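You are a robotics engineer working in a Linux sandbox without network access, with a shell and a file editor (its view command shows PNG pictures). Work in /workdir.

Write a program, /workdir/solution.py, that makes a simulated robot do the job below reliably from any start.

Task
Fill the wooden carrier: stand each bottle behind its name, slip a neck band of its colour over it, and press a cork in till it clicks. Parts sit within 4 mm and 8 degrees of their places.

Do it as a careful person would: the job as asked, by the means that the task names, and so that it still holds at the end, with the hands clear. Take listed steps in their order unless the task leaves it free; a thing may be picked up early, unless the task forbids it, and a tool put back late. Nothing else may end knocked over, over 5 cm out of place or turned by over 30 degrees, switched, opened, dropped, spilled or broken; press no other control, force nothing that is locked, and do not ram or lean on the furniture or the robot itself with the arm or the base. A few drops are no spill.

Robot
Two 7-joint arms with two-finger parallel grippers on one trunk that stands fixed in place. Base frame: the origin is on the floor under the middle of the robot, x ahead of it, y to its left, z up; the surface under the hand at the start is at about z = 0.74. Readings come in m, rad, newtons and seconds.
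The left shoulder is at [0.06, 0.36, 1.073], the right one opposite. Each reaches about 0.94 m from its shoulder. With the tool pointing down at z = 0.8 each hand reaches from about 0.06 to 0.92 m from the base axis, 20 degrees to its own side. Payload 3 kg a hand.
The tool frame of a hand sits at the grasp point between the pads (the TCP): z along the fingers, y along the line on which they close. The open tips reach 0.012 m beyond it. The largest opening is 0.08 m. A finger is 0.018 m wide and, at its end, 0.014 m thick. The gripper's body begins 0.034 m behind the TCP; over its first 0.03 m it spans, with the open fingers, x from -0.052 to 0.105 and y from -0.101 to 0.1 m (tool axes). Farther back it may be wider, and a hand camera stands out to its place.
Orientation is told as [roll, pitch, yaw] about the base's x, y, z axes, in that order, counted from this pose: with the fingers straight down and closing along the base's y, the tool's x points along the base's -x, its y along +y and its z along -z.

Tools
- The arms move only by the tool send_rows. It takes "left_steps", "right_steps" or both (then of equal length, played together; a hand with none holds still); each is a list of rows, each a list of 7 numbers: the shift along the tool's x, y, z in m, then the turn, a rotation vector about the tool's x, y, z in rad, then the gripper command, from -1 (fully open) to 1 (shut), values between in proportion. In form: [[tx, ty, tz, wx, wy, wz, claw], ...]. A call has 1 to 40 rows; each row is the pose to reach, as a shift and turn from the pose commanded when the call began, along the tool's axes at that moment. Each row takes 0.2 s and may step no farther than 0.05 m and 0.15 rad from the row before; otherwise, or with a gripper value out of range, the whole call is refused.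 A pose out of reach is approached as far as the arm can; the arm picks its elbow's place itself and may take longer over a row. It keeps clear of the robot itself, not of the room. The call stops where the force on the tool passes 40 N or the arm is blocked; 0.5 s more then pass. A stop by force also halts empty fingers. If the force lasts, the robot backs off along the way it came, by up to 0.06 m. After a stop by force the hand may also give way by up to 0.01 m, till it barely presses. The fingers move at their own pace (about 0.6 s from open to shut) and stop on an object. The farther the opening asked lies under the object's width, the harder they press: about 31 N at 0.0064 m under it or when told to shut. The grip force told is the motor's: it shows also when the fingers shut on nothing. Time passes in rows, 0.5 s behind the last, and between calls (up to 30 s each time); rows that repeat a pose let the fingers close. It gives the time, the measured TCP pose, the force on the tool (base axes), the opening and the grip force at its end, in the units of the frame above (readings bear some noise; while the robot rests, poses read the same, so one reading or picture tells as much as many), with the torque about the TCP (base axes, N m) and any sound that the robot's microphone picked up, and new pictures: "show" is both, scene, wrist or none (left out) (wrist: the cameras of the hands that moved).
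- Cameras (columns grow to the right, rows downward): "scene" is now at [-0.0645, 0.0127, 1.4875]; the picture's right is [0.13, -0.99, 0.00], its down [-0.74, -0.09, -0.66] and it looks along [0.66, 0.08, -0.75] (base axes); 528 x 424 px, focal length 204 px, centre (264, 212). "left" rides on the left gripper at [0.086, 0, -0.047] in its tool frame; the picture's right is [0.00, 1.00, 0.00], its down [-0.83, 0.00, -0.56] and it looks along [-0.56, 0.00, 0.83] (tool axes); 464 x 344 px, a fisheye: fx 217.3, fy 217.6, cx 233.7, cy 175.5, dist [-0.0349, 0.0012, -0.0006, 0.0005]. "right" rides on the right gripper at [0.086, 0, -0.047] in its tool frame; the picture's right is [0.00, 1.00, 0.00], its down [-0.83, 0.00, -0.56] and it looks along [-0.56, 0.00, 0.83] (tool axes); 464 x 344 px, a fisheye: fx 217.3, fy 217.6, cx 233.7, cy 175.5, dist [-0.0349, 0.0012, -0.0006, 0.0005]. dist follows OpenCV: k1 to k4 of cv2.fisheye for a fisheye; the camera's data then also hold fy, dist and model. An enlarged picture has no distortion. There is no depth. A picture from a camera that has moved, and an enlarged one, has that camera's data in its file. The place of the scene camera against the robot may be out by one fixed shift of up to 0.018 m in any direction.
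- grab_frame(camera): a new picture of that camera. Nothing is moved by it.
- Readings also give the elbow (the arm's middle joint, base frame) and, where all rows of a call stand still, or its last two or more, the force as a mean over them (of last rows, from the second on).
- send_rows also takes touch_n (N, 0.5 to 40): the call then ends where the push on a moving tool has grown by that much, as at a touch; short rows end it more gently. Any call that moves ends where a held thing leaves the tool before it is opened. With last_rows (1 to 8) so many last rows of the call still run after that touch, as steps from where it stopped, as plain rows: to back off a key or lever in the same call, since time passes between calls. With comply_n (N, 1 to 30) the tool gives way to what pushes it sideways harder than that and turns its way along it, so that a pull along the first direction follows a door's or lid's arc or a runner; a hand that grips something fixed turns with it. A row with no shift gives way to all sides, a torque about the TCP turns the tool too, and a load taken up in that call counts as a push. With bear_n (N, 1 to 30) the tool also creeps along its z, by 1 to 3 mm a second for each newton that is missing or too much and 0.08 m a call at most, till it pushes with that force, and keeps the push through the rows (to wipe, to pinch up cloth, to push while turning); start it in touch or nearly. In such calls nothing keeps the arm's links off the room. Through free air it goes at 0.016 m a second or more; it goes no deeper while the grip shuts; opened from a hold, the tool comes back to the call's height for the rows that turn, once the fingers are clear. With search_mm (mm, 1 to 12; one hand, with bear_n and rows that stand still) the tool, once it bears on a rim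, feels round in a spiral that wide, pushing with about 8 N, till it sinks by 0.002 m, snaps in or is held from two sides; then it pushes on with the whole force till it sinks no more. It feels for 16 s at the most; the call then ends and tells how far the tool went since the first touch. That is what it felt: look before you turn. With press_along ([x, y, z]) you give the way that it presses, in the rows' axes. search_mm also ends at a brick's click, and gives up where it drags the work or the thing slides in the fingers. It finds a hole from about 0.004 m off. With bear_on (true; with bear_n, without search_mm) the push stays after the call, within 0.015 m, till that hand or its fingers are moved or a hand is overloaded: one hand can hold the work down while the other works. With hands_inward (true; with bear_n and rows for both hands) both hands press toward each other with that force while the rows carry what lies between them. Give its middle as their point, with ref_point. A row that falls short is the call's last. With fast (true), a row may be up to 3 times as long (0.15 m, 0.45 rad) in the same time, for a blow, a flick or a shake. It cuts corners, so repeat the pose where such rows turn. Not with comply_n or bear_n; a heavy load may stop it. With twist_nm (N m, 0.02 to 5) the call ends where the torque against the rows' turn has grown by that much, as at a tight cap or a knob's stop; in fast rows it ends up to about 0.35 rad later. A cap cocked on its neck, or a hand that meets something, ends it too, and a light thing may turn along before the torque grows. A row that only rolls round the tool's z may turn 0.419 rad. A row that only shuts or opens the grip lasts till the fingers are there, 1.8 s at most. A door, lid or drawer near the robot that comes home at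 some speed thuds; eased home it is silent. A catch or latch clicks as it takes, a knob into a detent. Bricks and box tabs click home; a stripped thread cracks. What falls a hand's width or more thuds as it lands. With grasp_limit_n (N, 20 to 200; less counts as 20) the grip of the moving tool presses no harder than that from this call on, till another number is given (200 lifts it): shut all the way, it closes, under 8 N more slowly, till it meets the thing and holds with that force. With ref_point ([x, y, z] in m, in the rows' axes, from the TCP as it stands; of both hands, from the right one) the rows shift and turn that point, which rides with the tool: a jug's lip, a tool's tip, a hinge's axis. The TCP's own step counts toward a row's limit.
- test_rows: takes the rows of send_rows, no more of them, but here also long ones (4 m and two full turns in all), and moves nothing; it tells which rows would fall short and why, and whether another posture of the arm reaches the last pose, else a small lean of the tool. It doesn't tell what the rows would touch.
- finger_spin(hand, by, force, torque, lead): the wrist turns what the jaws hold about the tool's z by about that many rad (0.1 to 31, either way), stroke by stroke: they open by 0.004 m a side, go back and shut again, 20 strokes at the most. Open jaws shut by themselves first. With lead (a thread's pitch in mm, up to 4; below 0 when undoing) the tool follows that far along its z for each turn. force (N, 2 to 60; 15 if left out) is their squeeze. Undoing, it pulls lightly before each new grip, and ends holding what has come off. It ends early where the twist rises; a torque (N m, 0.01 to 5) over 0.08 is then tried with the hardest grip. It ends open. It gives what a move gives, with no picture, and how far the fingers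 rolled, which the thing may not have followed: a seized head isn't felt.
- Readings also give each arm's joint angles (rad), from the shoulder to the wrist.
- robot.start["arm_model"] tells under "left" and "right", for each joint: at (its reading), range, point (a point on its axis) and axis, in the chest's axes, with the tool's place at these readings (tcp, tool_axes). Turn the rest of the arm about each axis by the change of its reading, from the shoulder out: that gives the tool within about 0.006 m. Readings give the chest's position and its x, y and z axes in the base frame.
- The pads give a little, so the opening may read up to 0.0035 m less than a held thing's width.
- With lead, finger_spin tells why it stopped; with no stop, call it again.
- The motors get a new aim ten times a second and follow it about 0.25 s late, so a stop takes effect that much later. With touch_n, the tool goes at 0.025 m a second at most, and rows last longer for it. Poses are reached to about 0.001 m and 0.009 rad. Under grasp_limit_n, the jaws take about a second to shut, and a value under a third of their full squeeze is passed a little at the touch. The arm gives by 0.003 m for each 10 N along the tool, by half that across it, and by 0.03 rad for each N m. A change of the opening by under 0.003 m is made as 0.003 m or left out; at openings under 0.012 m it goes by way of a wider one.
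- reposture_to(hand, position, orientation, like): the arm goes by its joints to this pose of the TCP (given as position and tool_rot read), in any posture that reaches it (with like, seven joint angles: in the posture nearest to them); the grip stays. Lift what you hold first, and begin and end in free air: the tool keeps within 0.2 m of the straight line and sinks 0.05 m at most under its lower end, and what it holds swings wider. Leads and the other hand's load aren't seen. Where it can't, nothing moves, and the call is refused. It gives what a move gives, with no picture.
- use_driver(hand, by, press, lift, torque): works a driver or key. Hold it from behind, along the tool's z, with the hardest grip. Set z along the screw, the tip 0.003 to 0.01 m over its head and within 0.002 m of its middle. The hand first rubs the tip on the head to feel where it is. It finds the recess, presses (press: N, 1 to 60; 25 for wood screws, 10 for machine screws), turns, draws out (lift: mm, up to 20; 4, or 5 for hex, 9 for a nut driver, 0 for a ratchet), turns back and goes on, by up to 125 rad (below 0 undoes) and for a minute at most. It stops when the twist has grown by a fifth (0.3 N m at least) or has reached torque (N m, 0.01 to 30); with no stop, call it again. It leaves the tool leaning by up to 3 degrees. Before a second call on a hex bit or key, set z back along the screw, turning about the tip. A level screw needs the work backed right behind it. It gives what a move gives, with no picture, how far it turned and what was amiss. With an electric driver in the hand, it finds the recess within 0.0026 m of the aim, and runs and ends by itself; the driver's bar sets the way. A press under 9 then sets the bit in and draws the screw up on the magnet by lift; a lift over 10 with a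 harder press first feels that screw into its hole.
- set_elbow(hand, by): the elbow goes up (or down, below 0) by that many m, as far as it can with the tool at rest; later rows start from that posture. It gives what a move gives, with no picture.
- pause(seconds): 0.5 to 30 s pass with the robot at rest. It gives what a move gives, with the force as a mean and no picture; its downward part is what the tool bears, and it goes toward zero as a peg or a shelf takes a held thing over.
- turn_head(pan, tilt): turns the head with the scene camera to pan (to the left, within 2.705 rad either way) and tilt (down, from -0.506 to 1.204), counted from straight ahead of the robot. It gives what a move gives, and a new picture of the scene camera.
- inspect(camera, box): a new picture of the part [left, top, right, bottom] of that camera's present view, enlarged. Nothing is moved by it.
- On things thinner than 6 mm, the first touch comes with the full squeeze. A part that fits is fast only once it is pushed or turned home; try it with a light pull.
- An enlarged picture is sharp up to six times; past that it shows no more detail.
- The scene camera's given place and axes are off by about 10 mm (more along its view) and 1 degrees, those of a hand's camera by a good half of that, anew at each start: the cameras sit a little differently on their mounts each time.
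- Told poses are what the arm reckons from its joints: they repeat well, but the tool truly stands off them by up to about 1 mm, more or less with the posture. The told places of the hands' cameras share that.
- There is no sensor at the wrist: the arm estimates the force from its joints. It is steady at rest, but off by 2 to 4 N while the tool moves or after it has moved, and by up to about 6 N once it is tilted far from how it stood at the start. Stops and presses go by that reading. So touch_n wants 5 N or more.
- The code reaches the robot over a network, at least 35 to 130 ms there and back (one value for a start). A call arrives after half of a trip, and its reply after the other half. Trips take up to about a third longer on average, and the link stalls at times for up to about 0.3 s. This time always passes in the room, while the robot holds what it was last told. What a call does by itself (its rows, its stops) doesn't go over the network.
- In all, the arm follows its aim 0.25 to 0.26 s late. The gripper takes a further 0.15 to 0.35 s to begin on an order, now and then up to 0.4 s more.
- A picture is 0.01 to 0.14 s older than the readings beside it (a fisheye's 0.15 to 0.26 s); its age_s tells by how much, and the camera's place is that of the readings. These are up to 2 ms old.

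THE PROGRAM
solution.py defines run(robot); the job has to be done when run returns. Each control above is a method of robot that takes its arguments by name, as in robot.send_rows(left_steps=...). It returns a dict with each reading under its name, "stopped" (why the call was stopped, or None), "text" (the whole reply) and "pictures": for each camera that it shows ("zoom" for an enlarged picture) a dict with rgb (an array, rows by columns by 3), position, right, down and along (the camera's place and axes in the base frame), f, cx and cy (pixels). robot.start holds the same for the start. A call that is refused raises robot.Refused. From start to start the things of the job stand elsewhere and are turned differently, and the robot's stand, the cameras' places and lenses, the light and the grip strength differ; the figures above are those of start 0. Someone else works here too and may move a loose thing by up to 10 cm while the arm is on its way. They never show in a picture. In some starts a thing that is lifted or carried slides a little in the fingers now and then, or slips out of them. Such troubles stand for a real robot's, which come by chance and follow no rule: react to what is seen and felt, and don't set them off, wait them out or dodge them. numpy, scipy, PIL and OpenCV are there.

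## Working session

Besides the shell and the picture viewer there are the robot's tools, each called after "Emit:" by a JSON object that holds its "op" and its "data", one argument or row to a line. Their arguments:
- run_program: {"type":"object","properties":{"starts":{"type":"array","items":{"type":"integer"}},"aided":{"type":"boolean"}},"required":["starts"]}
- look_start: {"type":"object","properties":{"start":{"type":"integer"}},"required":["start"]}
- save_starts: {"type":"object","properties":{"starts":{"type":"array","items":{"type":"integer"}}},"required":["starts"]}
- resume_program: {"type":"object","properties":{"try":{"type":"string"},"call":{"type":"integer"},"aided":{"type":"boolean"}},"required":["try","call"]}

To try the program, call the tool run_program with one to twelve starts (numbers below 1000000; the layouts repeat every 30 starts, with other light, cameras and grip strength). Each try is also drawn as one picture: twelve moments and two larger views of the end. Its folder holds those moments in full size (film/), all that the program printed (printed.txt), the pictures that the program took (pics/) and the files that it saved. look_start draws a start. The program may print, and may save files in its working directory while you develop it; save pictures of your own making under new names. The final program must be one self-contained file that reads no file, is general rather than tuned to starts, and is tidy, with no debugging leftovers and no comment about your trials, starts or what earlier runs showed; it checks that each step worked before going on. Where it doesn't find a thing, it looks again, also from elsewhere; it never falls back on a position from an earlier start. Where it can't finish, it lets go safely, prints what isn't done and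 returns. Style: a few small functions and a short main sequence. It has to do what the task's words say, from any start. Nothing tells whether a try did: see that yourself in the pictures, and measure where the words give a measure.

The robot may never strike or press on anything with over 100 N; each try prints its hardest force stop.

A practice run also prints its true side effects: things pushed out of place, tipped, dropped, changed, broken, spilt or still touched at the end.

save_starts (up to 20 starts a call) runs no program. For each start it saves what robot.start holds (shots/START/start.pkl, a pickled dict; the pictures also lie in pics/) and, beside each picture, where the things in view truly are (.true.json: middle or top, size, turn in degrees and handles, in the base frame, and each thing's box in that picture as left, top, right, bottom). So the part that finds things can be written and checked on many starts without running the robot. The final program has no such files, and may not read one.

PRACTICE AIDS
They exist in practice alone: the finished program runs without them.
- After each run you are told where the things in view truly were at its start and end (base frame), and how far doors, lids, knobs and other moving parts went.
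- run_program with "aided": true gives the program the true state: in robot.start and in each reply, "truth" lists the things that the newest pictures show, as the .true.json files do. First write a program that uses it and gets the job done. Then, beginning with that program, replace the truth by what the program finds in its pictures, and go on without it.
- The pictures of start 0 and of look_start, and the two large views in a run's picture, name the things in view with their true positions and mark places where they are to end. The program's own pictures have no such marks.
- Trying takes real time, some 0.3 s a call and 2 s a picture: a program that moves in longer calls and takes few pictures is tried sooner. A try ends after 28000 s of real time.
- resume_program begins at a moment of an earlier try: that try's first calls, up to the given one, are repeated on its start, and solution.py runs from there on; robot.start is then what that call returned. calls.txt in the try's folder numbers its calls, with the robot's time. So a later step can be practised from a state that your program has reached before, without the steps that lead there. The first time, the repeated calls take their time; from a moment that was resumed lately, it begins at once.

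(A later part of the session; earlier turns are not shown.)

```bash
cd /workdir; wc -l src/*.py; cat src/a_model.py src/b_vision.py
```

```text
  147 src/a_model.py
  275 src/b_vision.py
  133 src/c_arm.py
   85 src/d_plan.py
  415 src/e_job.py
 1055 total
"""Fill the wooden carrier: six bottles, then their neck bands, then the corks.

Everything is found with the two hand cameras, which are first calibrated on the
carrier's holes. Lengths are in metres and angles in radians, in the base frame.
"""
from dataclasses import astuple, dataclass, replace
from itertools import permutations, product

import cv2
import numpy as np
from scipy.spatial.transform import Rotation

# ---------------------------------------------------------------- the things

UP = np.array([0.0, 0.0, 1.0])
TABLE = 0.74
DECK = TABLE + 0.046                # top of the carrier
FLOOR = TABLE + 0.0105              # where a bottle stands in the carrier
MOUTH = FLOOR + 0.1205              # top of a bottle in the carrier
RACK_TOP = TABLE + 0.021
HOLE_RADIUS, HOLE_PITCH = 0.02255, 0.068
CARRIER_HALF, RACK_HALF, CARD_HALF = (0.078, 0.118), (0.0535, 0.0825), 0.21
COLOURS = ("red", "yellow", "green")

# Ranges of hue (degrees), saturation and brightness, with the table as grey 1.
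PAINTS = {
    "red": ((8, 40), (0.15, 9), (0.15, 9)),
    "yellow": ((63, 95), (0.23, 9), (0.4, 9)),
    "green": ((112, 178), (0.15, 9), (0.25, 9)),
    "cork": ((57, 75), (0.085, 0.235), (0.75, 9)),
    "plug": ((53, 62), (0.19, 0.34), (0.6, 9)),
    "wood": ((55, 65), (0.215, 0.345), (1.0, 9)),
    "rack": ((42, 55), (0.19, 0.40), (0.45, 1.2)),
    "white": ((-200, 200), (-1, 0.075), (1.5, 9)),
}


@dataclass(frozen=True)
class Kind:
    """A solid of revolution. Profiles are lists of (radius, height over the foot) in mm."""
    name: str
    radius: float
    width: float        # thickness between the fingers
    grip: float         # height of the grasp point over the foot
    side_grip: float    # the same, when it lies on its side
    entry: float        # z of the foot where it meets its place
    seat: float         # z of the foot when it is home
    rests: tuple        # (tilt, height of the foot) of the ways it can rest on the table
    body: tuple         # profile that the hand keeps clear of
    rims: tuple         # profile whose edges are measured
    patches: tuple      # (profile, whether it shows the paint) of its silhouette, bottom first

    @property
    def opening(self):
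        return self.width + 0.016


BOTTLE = Kind("bottle", 0.0223, width=0.022, grip=0.105, side_grip=0.1, entry=DECK, seat=FLOOR,
              rests=((0, 0), (np.pi / 2, 0.022)),
              body=((22.3, 15), (22.3, 45), (22.3, 76), (16, 89), (12, 105), (12, 120.5)),
              rims=((22.3, 31), (22.3, 65)),
              patches=((((19, 3), (19, 31)), 0), (((22.3, 31), (22.3, 38)), 1), (((22.3, 38), (22.3, 58)), 0),
                       (((22.3, 58), (22.3, 65)), 1), (((22.3, 65), (11, 95)), 0),
                       (((17, 65), (17, 72), (9, 85)), 1)))
BAND = Kind("band", 0.0167, width=0.033, grip=0.016, side_grip=0.008, entry=MOUTH, seat=FLOOR + 0.0885,
            rests=((0, 0), (np.pi / 2, 0.0167)),
            body=((16.7, 0), (16.7, 16)),
            rims=((16, 0), (16.7, 1), (16.7, 15), (16, 16)),
            patches=((((16.7, 0), (16.7, 16)), 1), (((12.7, 16),), 0)))
CORK = Kind("cork", 0.015, width=0.029, grip=0.024, side_grip=0.022, entry=MOUTH, seat=FLOOR + 0.1055,
            rests=((0, 0), (1.15, 0.0066), (np.pi, 0.028)),
            body=((8, 0), (15, 16), (15, 28)),
            rims=((14.4, 16), (15, 17), (15, 26), (14.4, 27.4), (13, 28)),
            patches=((((7, 0), (8.2, 16)), 0), (((15, 16), (15, 26), (13, 28)), 1)))


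@dataclass(eq=False)
class Part:
    kind: Kind
    paint: str
    foot: np.ndarray
    axis: np.ndarray
    score: float = 0.0

    def at(self, height):
        return self.foot + height * self.axis

    @property
    def middle(self):
        """The middle of its coloured portion."""
        return self.at(np.mean([z for _, z in self.kind.patches[-1][0] + self.kind.rims]) / 1000)


@dataclass
class Frame:
    """Place and turn of something that stands flat on the table."""
    x: float
    y: float
    yaw: float

    def at(self, ahead, left, z):
        return spin(self.yaw) @ [ahead, left, z] + [self.x, self.y, 0]

    def local(self, points):
        return (points - np.array([self.x, self.y, 0])) @ spin(self.yaw)


SLOTS = [(row, column) for row in (0.5, -0.5) for column in (-1, 0, 1)]     # rear row first


def slot_point(carrier, slot, z):
    return carrier.at(slot[0] * HOLE_PITCH, slot[1] * HOLE_PITCH, z)


# ---------------------------------------------------------------- geometry

def unit(vectors):
    return vectors / np.maximum(np.linalg.norm(vectors, axis=-1, keepdims=True), 1e-9)


def turn(rotation_vector):
    return Rotation.from_rotvec(rotation_vector).as_matrix()


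def spin(yaw):
    return turn(np.multiply.outer(yaw, UP))


def across(axis):
    """Two unit vectors square to the axis and to each other."""
    first = unit(np.cross(axis, np.eye(3)[np.argmin(np.abs(axis))]))
    return np.array([first, np.cross(axis, first)])


def circles(foot, axis, profile, count=72):
    """Points on the circles of a profile, and their outward directions."""
    angles = np.linspace(0, 2 * np.pi, count, endpoint=False)
    radial = np.c_[np.cos(angles), np.sin(angles)] @ across(axis)
    points = [foot + (radius * radial + height * axis) / 1000 for radius, height in profile]
    return np.vstack(points), np.tile(radial, (len(profile), 1))


def fill_hull(canvas, pixels, value):
    corners = cv2.convexHull(np.round(np.clip(pixels, -2000, 2000) * 16).astype(np.int32))
    cv2.fillConvexPoly(canvas, corners, value, shift=4)


# ---------------------------------------------------------------- seeing

# How far a fit may shift (x, y, z) and turn (about x, y, z) a part.
ON_TABLE = (0.005, 0.005, 1e-6, 1e-6, 1e-6, 1e-6)
ROLLING = (0.005, 0.005, 1e-6, 1e-6, 1e-6, 0.2)
IN_HOLE = (0.001, 0.001, 1e-6, 1e-6, 1e-6, 1e-6)
IN_HAND = (0.001, 0.0005, 0.001, 0.01, 0.03, 1e-6)
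SLIPPED = (0.005, 0.0005, 0.005, 0.02, 0.15, 1e-6)
SURE = 0.55                         # a part with a lower score is only a guess


def score_of(part):
    return part.score


def table_grey(rgb):
    """The table's colour: the median of the picture's colourless pixels."""
    pixels, grey = rgb[::4, ::4].reshape(-1, 3) + 1.0, np.ones(3)
    for spread in (0.3, 0.15, 0.08):
        even = pixels / grey
        plain = (np.ptp(even, axis=1) < spread * even.mean(axis=1)) & (pixels.mean(axis=1) > 40)
        grey = np.median(pixels[plain], axis=0) if plain.any() else grey
    return grey


class View:
    """An enlarged picture, white-balanced, with its camera."""

    def __init__(self, picture, grey, mount):
        self.picture, self.paints = picture, {}
        self.rgb = cv2.GaussianBlur((picture["rgb"] / grey).astype(np.float32), (0, 0), 0.9)
        self.f, self.centre = picture["f"], np.array([picture["cx"], picture["cy"]]) - 0.5
        self.correct(mount)

    def correct(self, mount):
        """Applies the mount's error: a shift and a turn, in the camera's axes."""
        told = np.array([self.picture[name] for name in ("right", "down", "along")]).T
        told = Rotation.from_matrix(told).as_matrix()
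        self.eye = self.picture["position"] + told @ mount[:3]
        self.axes = told @ turn(mount[3:])

    def pixels(self, points):
        local = (points - self.eye) @ self.axes
        return local[..., :2] / np.maximum(local[..., 2:], 1e-3) * self.f + self.centre

    def sees(self, points, margin=0):
        pixels = self.pixels(points)
        return np.all((pixels > margin) & (pixels < np.array(self.rgb.shape[1::-1]) - 1 - margin), axis=-1)

    def toward(self, point, z):
        """Where the line of sight through a point has the height z."""
        return self.eye + (point - self.eye) * (z - self.eye[2]) / (point[2] - self.eye[2])

    def sample(self, image, points):
        """The image's values at a two-dimensional array of points."""
        return cv2.remap(image, self.pixels(points).astype(np.float32), None, cv2.INTER_LINEAR)

    def paint(self, name):
        """For each pixel, how surely it has this paint, from 0 to 1."""
        if name not in self.paints:
            red, green, blue = np.moveaxis(self.rgb / (self.rgb.sum(axis=2, keepdims=True) + 1e-3), 2, 0)
            u, v = red - green, (red + green) / 2 - blue
            values = np.degrees(np.arctan2(v, u)), np.hypot(u, v), self.rgb.max(axis=2)
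            margins = [np.minimum(value - low, high - value) / soft
                       for value, (low, high), soft in zip(values, PAINTS[name], (3, 0.04, 0.25))]
            self.paints[name] = np.clip(0.5 + np.min(margins, axis=0), 0, 1).astype(np.float32)
        return self.paints[name]


def locate(views, paint, z, stencil, size):
    """Finds a flat pattern at height z. The stencil gives, for points in the pattern's own
    axes, 1 where the paint belongs, -1 where it does not, else 0. Returns (Frame, score)."""
    step, corner = 0.002, np.array([0.1, -0.8])
    grid = np.moveaxis(np.mgrid[0:600, 0:800], 0, -1) * step + corner
    grid = np.dstack([grid, np.full(grid.shape[:2], z)])
    plan = sum(view.sample(view.paint(paint), grid) for view in views)
    plan = (plan / np.maximum(sum(view.sees(grid) for view in views), 1)).astype(np.float32)
    half = round(size / step)
    cells = np.moveaxis(np.mgrid[-half:half + 1, -half:half + 1], 0, -1) * step

    def trial(yaw):
        signs = stencil(*np.moveaxis(cells @ spin(yaw)[:2, :2], -1, 0))
        weights = (signs > 0) / np.sum(signs > 0) - (signs < 0) / np.sum(signs < 0)
        _, score, _, (column, row) = cv2.minMaxLoc(cv2.filter2D(plan, -1, weights.astype(np.float32)))
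        return Frame(*grid[row, column, :2], yaw), score

    rough = max(map(trial, np.radians(np.arange(-40, 41, 5))), key=lambda found: found[1])[0]
    return max(map(trial, rough.yaw + np.radians(np.arange(-3, 4))), key=lambda found: found[1])


def carrier_stencil(a, b):
    hole = np.min([np.hypot(a - row * HOLE_PITCH, b - column * HOLE_PITCH) for row, column in SLOTS], axis=0)
    beyond = np.maximum(np.abs(a) - CARRIER_HALF[0], np.abs(b) - CARRIER_HALF[1])
    return np.where((hole < HOLE_RADIUS) | ((beyond > 0) & (beyond < 0.012)), -1, beyond < 0)


def rack_stencil(a, b):
    beyond = np.maximum(np.abs(a) - RACK_HALF[0], np.abs(b) - RACK_HALF[1])
    return np.where(beyond < 0, 1, -1 * (beyond < 0.012))


def card_stencil(a, b):
    """The white strip along the card's lower edge."""
    beyond = np.maximum(-a, np.abs(b) - CARD_HALF)
    return np.where(beyond < 0, 1, -1 * (beyond < 0.015)) * (a < 0.015)


def slide(view, part, span):
    """Slides the part's silhouette over the picture, by up to span either way.
    Returns the part where it fits best, with that score."""
    step, middle = part.kind.radius / 16, part.middle
    sight = middle - view.eye
    plane = across(unit(sight))
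    half, room = (48 if part.kind is BOTTLE else 32), round(span / step)
    stencil = np.full((2 * half + 1,) * 2, 2, np.uint8)
    for profile, weight in part.kind.patches[::1 if part.axis @ sight < 0 else -1]:
        rays = circles(part.foot, part.axis, profile, 24)[0] - view.eye
        fill_hull(stencil, rays @ plane.T * (sight @ sight / (rays @ sight))[:, None] / step + half, weight)
    inside, halo = stencil == 1, (cv2.erode(stencil, np.ones((9, 9))) < 2) & (stencil == 2)
    weights = (inside / max(inside.sum(), 1) - halo / halo.sum()).astype(np.float32)
    offsets = np.arange(-half - room, half + room + 1) * step
    grid = middle + offsets[None, :, None] * plane[0] + offsets[:, None, None] * plane[1]
    scores = cv2.matchTemplate(view.sample(view.paint(part.paint), grid), weights, cv2.TM_CCORR)
    _, score, _, best = cv2.minMaxLoc(scores)
    return replace(part, foot=part.foot + (np.array(best) - room) * step @ plane, score=score)


def resting(view, kind, paint, point, rest, heading=0.0):
    """The part resting on the table with its middle in line with the point."""
    tilt, height = rest
    part = Part(kind, paint, np.array([0, 0, TABLE + height]), spin(heading) @ [np.sin(tilt), 0, np.cos(tilt)])
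    return replace(part, foot=part.foot + view.toward(point, part.middle[2]) - part.middle)


def proven(view, part):
    """The part fitted to its edges, scored by these and by its silhouette."""
    starts = [part]
    if part.kind is BOTTLE and part.axis[2] > 0.9:          # its two rims look much alike
        away = unit((part.foot - view.eye) * [1, 1, 0])
        starts += [replace(part, foot=part.foot + shift * away) for shift in (-0.008, 0.008, 0.016)]
    fits = [refine(view, start, ON_TABLE if abs(part.axis[2]) > 0.9 else ROLLING) for start in starts]
    fits = [replace(fit, score=np.sqrt(max(slide(view, fit, 0).score, 0) * fit.score)) for fit in fits]
    return max(fits, key=score_of)


def identify(view, paint, point):
    """The part that best explains a coloured spot: upright, unless a fallen one fits better."""
    def trial(kind, rest, heading=0.0):
        found = slide(view, resting(view, kind, paint, point, rest, heading), 1.2 * kind.radius)
        return replace(resting(view, kind, paint, found.middle, rest, heading), score=found.score)

    def plausible(part):
        return part.kind is not CORK or view.sample(view.paint("plug"), part.at(0.002)[None, None]).item() > 0.4

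    kinds = [CORK] if paint == "cork" else [BOTTLE, BAND]
    best = max((proven(view, trial(kind, kind.rests[0])) for kind in kinds), key=score_of)
    for kind in kinds if best.score < 0.85 else ():
        fallen = [trial(kind, rest, heading) for rest in kind.rests[1:]
                  for heading in np.arange(0, 2 * np.pi, np.pi / 8 if rest[0] < 3 else 7)]
        for part in sorted(filter(plausible, fallen), key=score_of)[-2:]:
            part = proven(view, part)
            best = part if part.score > max(best.score + 0.05, 0.62) and plausible(part) else best
    return best


def find_parts(view, hidden=(), allowed=lambda point: True):
    """The parts resting on the table. The hulls of the hidden point sets are passed over."""
    parts, depth = [], abs((view.eye[2] - TABLE) / view.axes[2, 2])
    for paint in COLOURS + ("cork",):
        spots = view.paint(paint).copy()
        for points in hidden:
            fill_hull(spots, view.pixels(points), 0)
        spots = cv2.GaussianBlur(spots, (0, 0), 0.011 * view.f / depth)
        for row, column in np.argwhere((spots >= cv2.dilate(spots, np.ones((15, 15)))) & (spots > 0.2))[:30]:
            point = view.toward(view.eye + view.axes @ np.r_[((column, row) - view.centre) / view.f, 1], DECK)
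            if allowed(point):
                parts.append(identify(view, paint, point))
    return [part for part in parts if part.score > 0.4 and allowed(part.middle)
            and view.sees(circles(part.foot, part.axis, part.kind.rims)[0]).all()]


def edge_gaps(view, paint, points, tangents, outward, reach):
    """Seeks the paint's edge across a curve. Returns the directions searched, the distances
    from the curve to the edge, and the edge's strength."""
    normals = unit(np.cross(tangents, points - view.eye))
    normals *= np.sign(np.sum(normals * outward, axis=1, keepdims=True))
    step = 0.6 * np.linalg.norm(points.sum(axis=0) / max(len(points), 1) - view.eye) / view.f
    count = int(reach / step) + 6
    offsets = np.arange(-count, count + 1) * step
    lines = points[:, None] + offsets[:, None] * normals[:, None]
    rgb, inside = view.sample(view.rgb, lines), view.sample(view.paint(paint), lines)
    contrast = np.linalg.norm(rgb[:, 6:-4] - rgb[:, 4:-6], axis=2)
    strength = contrast * inside[:, :-10] * (1 - 0.6 * inside[:, 10:]) * view.sees(points, 6)[:, None]
    rows, best = np.arange(len(points)), np.clip(strength.argmax(axis=1), 1, strength.shape[1] - 2)
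    around = np.clip(best[:, None] + np.arange(-3, 4), 0, contrast.shape[1] - 1)
    weights = contrast[rows[:, None], around] ** 4 + 1e-12
    gaps = offsets[5] + step * np.sum(weights * around, axis=1) / weights.sum(axis=1)
    return normals, gaps, strength[rows, best]


def part_edges(view, part, reach):
    """A bottle shows the near halves of its label's rims, anything else its outline."""
    points, radial = circles(part.foot, part.axis, part.kind.rims, 120)
    outward = points - part.at(np.mean(part.kind.rims, axis=0)[1] / 1000)
    if part.kind is BOTTLE:
        facing = np.sum(radial * unit(view.eye - points), axis=1)
        shown = facing >= min(0.03, facing.max())
        if abs(part.foot[2] - FLOOR) < 0.002 and part.axis[2] > 0.99:
            shown &= points[:, 2] > DECK
        outward = np.outer(outward @ part.axis, part.axis)
    else:
        shown = cv2.convexHull(view.pixels(points).astype(np.float32), returnPoints=False).ravel()
    points, tangents = points[shown], np.cross(part.axis, radial[shown])
    return (points, *edge_gaps(view, part.paint, points, tangents, outward[shown], reach))


def hole_edges(view, centre, reach):
    points, radial = circles(centre, UP, [(HOLE_RADIUS * 1000, 0)], 60)
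    return (points, *edge_gaps(view, "wood", points, np.cross(UP, radial), -radial, reach))


def robust_step(slopes, gaps, strength, reach, sigmas, drift=0.0):
    """The change of the unknowns that closes most gaps. Sigmas tell how far each unknown may be
    from its first guess, drift how far it has gone already."""
    trust, sigmas = np.minimum(strength / 0.08, 1) ** 2, np.asarray(sigmas, float)
    scaled, change = slopes * sigmas, np.zeros(len(sigmas))
    for width in reach * np.array([1, 0.5, 0.3, 0.2, 0.2]):
        weights = trust / (1 + ((gaps - slopes @ change) / width) ** 2) ** 2 / 0.001 ** 2
        change = sigmas * np.linalg.solve(scaled.T * weights @ scaled + np.eye(len(sigmas)),
                                          scaled.T * weights @ gaps - drift / sigmas)
    return change


def support(gaps, strength):
    """The share of a curve that lies on a clear edge."""
    return np.mean((np.abs(gaps) < 0.0007) & (strength > 0.04))


def refine(view, part, sigmas, pivot=0.0):
    """Fits a part to its edges. Sigmas are for its shift and for its turn about the point at
    the height pivot. The score of the result is its support."""
    drift = np.zeros(6)
    for reach in (0.004, 0.0025, 0.0015, 0.001):
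        points, normals, gaps, strength = part_edges(view, part, reach)
        slopes = np.c_[normals, np.cross(points - part.at(pivot), normals)]
        change = robust_step(slopes, gaps, strength, reach, sigmas, drift)
        axis, drift = turn(change[3:]) @ part.axis, drift + change
        part = replace(part, foot=part.at(pivot) + change[:3] - pivot * axis, axis=axis,
                       score=support(gaps - slopes @ change, strength))
    return part


def calibrate(views, carrier):
    """Fits the camera's mount and the empty carrier's place together, on the rims of the holes.
    Returns (mount, carrier, support)."""
    mount, sigmas = np.zeros(6), [0.005] * 3 + [0.01] * 3 + [0.02, 0.02, 0.1]
    for reach in (0.012, 0.008, 0.004, 0.002, 0.001, 0.001):
        found = []
        for view, slot in product(views, SLOTS):
            view.correct(mount)
            points, normals, gaps, strength = hole_edges(view, slot_point(carrier, slot, DECK), reach)
            found.append(np.c_[-normals @ view.axes, -np.cross(points - view.eye, normals) @ view.axes,
                               carrier_slopes(carrier, points, normals), gaps, strength])
        *slopes, gaps, strength = np.vstack(found).T
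        change = robust_step(np.transpose(slopes), gaps, strength, reach, sigmas, np.r_[mount, 0, 0, 0])
        mount, carrier = mount + change[:6], Frame(*change[6:] + [carrier.x, carrier.y, carrier.yaw])
    for view in views:
        view.correct(mount)
    return mount, carrier, support(gaps, strength)


def carrier_slopes(carrier, points, normals):
    return np.c_[normals[:, :2], np.cross(points - carrier.at(0, 0, 0), normals)[:, 2]]
```

```bash
cd /workdir; cat src/c_arm.py src/d_plan.py
```

```text
# ---------------------------------------------------------------- moving

DOWN = np.diag([-1.0, 1.0, -1.0])                   # the tool pointing down
CAMERA = np.array([0.086, 0, -0.047])               # in the tool's axes
CAMERA_AXES = np.array([[0, 1, 0], [-0.827, 0, -0.562], [-0.562, 0, 0.827]])
FULL_OPENING = 0.08
REACH = 0.705                                       # from shoulder to wrist
CLEAR = MOUTH + 0.035                               # what travels stays above this


class Setback(Exception):
    """A step did not work; the part is tried again from a fresh look."""


def attitude(yaw, tilt):
    """The tool turned by yaw, its fingers leaning that way by tilt."""
    return spin(yaw) @ turn([0, -tilt, 0]) @ DOWN


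class Arm:
    """One arm with its gripper and camera. A pose is (position, rotation matrix)."""

    def __init__(self, robot, side):
        self.robot, self.side, self.sign = robot, side, 1 if side == "left" else -1
        self.reading, self.opening = robot.start, FULL_OPENING
        self.shoulder = np.array(robot.start["chest position"]) + [0.06, 0.36 * self.sign, 0]
        self.mount, self.grey = np.zeros(6), None
        self.held = None        # the part in the fingers, in the tool's axes

    @property
    def pose(self):
        rotation = Rotation.from_euler("xyz", self.reading[self.side + "_tool_rot"]).as_matrix()
        return np.array(self.reading[self.side + "_position"]), rotation @ DOWN

    @property
    def width(self):
        return self.reading[self.side + "_width"]

    def bearing(self, position):
        return np.arctan2(position[..., 1] - self.shoulder[1], position[..., 0] - self.shoulder[0])

    def twist(self, position, rotation):
        """The tool's yaw against the arm's bearing, counted as the last joint allows it."""
        middle = -0.78 * self.sign
        yaw = np.arctan2(-rotation[..., 0, 1], rotation[..., 1, 1])
        return (yaw - self.bearing(position) - middle + np.pi) % (2 * np.pi) - np.pi + middle

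    def wrist(self, position, rotation):
        """The vector from the shoulder to the wrist."""
        along = rotation[..., 2]
        flange = position - 0.207 * along - self.shoulder
        return flange - 0.088 * unit(flange - along * np.sum(flange * along, axis=-1, keepdims=True))

    def reachable(self, position, rotation):
        """The pose, drawn in level toward the shoulder as far as the arm's length asks."""
        for _ in range(3):
            wrist = self.wrist(position, rotation)
            position = position - max(np.linalg.norm(wrist) - REACH, 0) * unit(wrist * [1, 1, 0])
        return position, rotation

    def line(self, start, goal, step):
        """Poses from start to goal that never twist the last joint through its stop."""
        yaws = [self.twist(*pose) + self.bearing(pose[0]) for pose in (start, goal)]
        first, last = spin(-yaws[0]) @ start[1], spin(-yaws[1]) @ goal[1]
        lean, swing = Rotation.from_matrix(first.T @ last).as_rotvec(), yaws[1] - yaws[0]
        count = int(max(np.linalg.norm(goal[0] - start[0]) / step, (abs(swing) + np.linalg.norm(lean)) / 0.13)) + 1
        return [self.reachable(start[0] + share * (goal[0] - start[0]),
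                               spin(yaws[0] + share * swing) @ first @ turn(share * lean))
                for share in np.arange(1, count + 1) / count]

    def send(self, rows, **options):
        claw = 1 - 2 * self.opening / FULL_OPENING
        rows = [[*map(float, row), float(claw)] for row in rows]
        self.reading = self.robot.send_rows(**{self.side + "_steps": rows}, **options)

    def move(self, *goals, step=0.04, settle=0, touch=None):
        """Goes through the goals. With touch it ends at a push of so many newtons and tells
        whether it did; without, any stop is a setback."""
        poses = [self.pose]
        for goal in goals:
            poses += self.line(poses[-1], goal, step)
            poses += poses[-1:] * (settle if goal is goals[-1] else 1)
        for first in range(1, len(poses), 40):
            position, rotation = self.pose
            self.send([np.r_[(place - position) @ rotation, Rotation.from_matrix(rotation.T @ turned).as_rotvec()]
                       for place, turned in poses[first:first + 40]], **({"touch_n": touch} if touch else {}))
            if self.reading["stopped"] and touch:
                return True
            if self.reading["stopped"] or np.linalg.norm(self.pose[0] - poses[:first + 40][-1][0]) > 0.006:
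                raise Setback(f"the {self.side} arm was stopped on its way")
        return False

    def travel(self, goal, hanging=0.02, settle=3):
        """Goes up, across and down, so that what hangs so far under the hand clears everything."""
        position, rotation = self.pose
        height = CLEAR + max(hanging, 0.1 * max(-rotation[2, 0], -goal[1][2, 0]))
        above = [(np.r_[place[:2], max(place[2], height)], turned) for place, turned in (self.pose, goal)]
        self.move(*above, goal, settle=settle)

    def rise(self, z, settle=0):
        position, rotation = self.pose
        self.move((np.r_[position[:2], max(z, position[2])], rotation), settle=settle)

    def set_fingers(self, opening):
        self.opening = opening
        self.send([np.zeros(6)])

    def park(self):
        self.travel((np.array([0.38, 0.47 * self.sign, 1.12]), attitude(0, 0)), settle=0)

    def vantage(self, point, distance, twist=0.0, tilt=0.0):
        """The pose from which the camera has the point in the middle of its picture."""
        rotation = attitude(self.bearing(point) + twist, tilt)
        return point - rotation @ (CAMERA + distance * CAMERA_AXES[2]), rotation

    def look(self, point, radius):
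        """An enlarged picture of what lies within the radius of the point."""
        position, rotation = self.pose
        local = CAMERA_AXES @ ((point - position) @ rotation - CAMERA)
        distance = np.linalg.norm(local)
        half, size = min(217 * np.arctan(radius / distance), 171), np.array([464, 344])
        middle = np.clip(size / 2 + 217 * np.arccos(local[2] / distance) * unit(local[:2]), half, size - half)
        reply = self.robot.inspect(camera=self.side, box=[*map(float, middle - half), *map(float, middle + half)])
        picture = reply["pictures"]["zoom"]
        if self.grey is None:
            self.grey = table_grey(picture["rgb"])
        return View(picture, self.grey, self.mount)

    def visit(self, point, distance, radius, twist=0.0, tilt=0.0):
        self.travel(self.vantage(point, distance, twist, tilt))
        return self.look(point, radius)


# ---------------------------------------------------------------- planning

YAWS = np.radians(np.arange(0, 360, 7.5))
TILTS = np.radians([0, 6, -6, 12, -12, 18, -18, 24, -24, 33, -33, 42, -42, 50, -50])


def in_tool(part, pose):
    return replace(part, foot=(part.foot - pose[0]) @ pose[1], axis=part.axis @ pose[1])


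def in_base(held, pose):
    return replace(held, foot=pose[0] + pose[1] @ held.foot, axis=pose[1] @ held.axis)


def upright(held, rotation):
    """The tool's rotation, changed as little as will stand the held part up."""
    return Rotation.align_vectors([UP], [rotation @ held.axis])[0].as_matrix() @ rotation


def hand_points(opening):
    """Points on the underside of the hand: fingers, body, camera and its line of sight."""
    fingers = [(x, side * (opening / 2 + out), z) for x in (-0.0105, 0.0105) for side in (-1, 1)
               for out, z in ((0, 0.012), (0.014, 0.012), (0.021, -0.008), (0.026, -0.026))]
    body = product(np.linspace(-0.052, 0.035, 5), np.linspace(-0.101, 0.101, 11), [-0.034])
    back = product((-0.052, 0.035), np.linspace(-0.101, 0.101, 7), (-0.07, -0.11))
    camera = product((0.055, 0.075, 0.09, 0.105), (-0.016, 0.016), (-0.034, -0.075))
    return np.array([*fingers, *body, *back, *camera, 0.4 * CAMERA, 0.6 * CAMERA])


def block(frame, ahead, left, half, top, lean=0.0):
    """An obstacle is (x, y, yaw, half depth, half width, radius, top, lean of its faces)."""
    return *frame.at(ahead, left, 0)[:2], frame.yaw, *half, 0, top, lean


def columns(part):
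    """The obstacles that a part makes."""
    slope = np.hypot(*part.axis[:2])
    return [(*part.at(height / 1000)[:2], 0, 0, 0, radius / 1000, part.at(height / 1000)[2] + slope * radius / 1000, 0)
            for radius, height in part.kind.body]


def clearance(points, obstacles):
    """The distance of each point from the nearest obstacle."""
    least = np.full(points.shape[:-1], 1.0)
    low, high = points.reshape(-1, 3).min(axis=0) - 0.1, points.reshape(-1, 3).max(axis=0) + 0.1
    for x, y, yaw, depth, width, radius, top, lean in obstacles:
        if depth or low[0] < x < high[0] and low[1] < y < high[1]:
            ahead, left, z = np.moveaxis(Frame(x, y, yaw).local(points), -1, 0)
            beside = np.hypot(np.maximum(np.abs(ahead - lean * (z - TABLE)) - depth, 0),
                              np.maximum(np.abs(left) - width, 0))
            least = np.minimum(least, np.hypot(np.maximum(beside - radius, 0), np.maximum(z - top, 0)))
    return least


def easiest(arm, positions, rotations, opening, obstacles):
    """Of the given poses, the one with the best reach, twist and clearance: (cost, pose)."""
    twist, length = arm.twist(positions, rotations), np.linalg.norm(arm.wrist(positions, rotations), axis=-1)
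    able = (length < REACH) & (np.abs(twist + 0.78 * arm.sign) < 2.55)
    if not able.any():
        return np.inf, None
    positions, rotations = positions[able], rotations[able]
    points = positions[:, None] + hand_points(opening) @ rotations.transpose(0, 2, 1)
    room = np.minimum(clearance(points, obstacles).min(axis=1), points[..., 2].min(axis=1) - TABLE + 0.009)
    room = np.minimum(room, points[:, 16:, 2].min(axis=1) - TABLE)
    costs = (0.3 * np.abs(twist[able]) + 60 * np.maximum(length[able] - REACH + 0.015, 0)
             + 4 * np.maximum(1 - room / 0.016, 0) ** 2 + np.where(room < 0.002, np.inf, 0))
    best = np.argmin(costs)
    return costs[best], (positions[best], rotations[best])


def way_to_take(arm, part, tilt, obstacles):
    """The best grasp with this tilt of the tool. The fingers close level and across the part."""
    standing = part.axis[2] ** 2 > 0.9
    for yaws in [YAWS] if standing else np.arctan2(part.axis[1], part.axis[0]) + np.array([[0], [np.pi]]):
        point = part.at(part.kind.grip if standing else part.kind.side_grip)
        point[2] = max(point[2], TABLE + 0.002 + 0.012 * np.cos(tilt) + 0.0105 * abs(np.sin(tilt)))
        yield easiest(arm, np.tile(point, (len(yaws), 1)), attitude(yaws, tilt), part.kind.opening, obstacles)


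def way_to_put(arm, held, foot, obstacles):
    """The best pose that has the held part upright with its foot at that point."""
    rotations = spin(YAWS) @ upright(held, DOWN)
    return easiest(arm, foot - rotations @ held.foot, rotations, held.kind.opening, obstacles)
```

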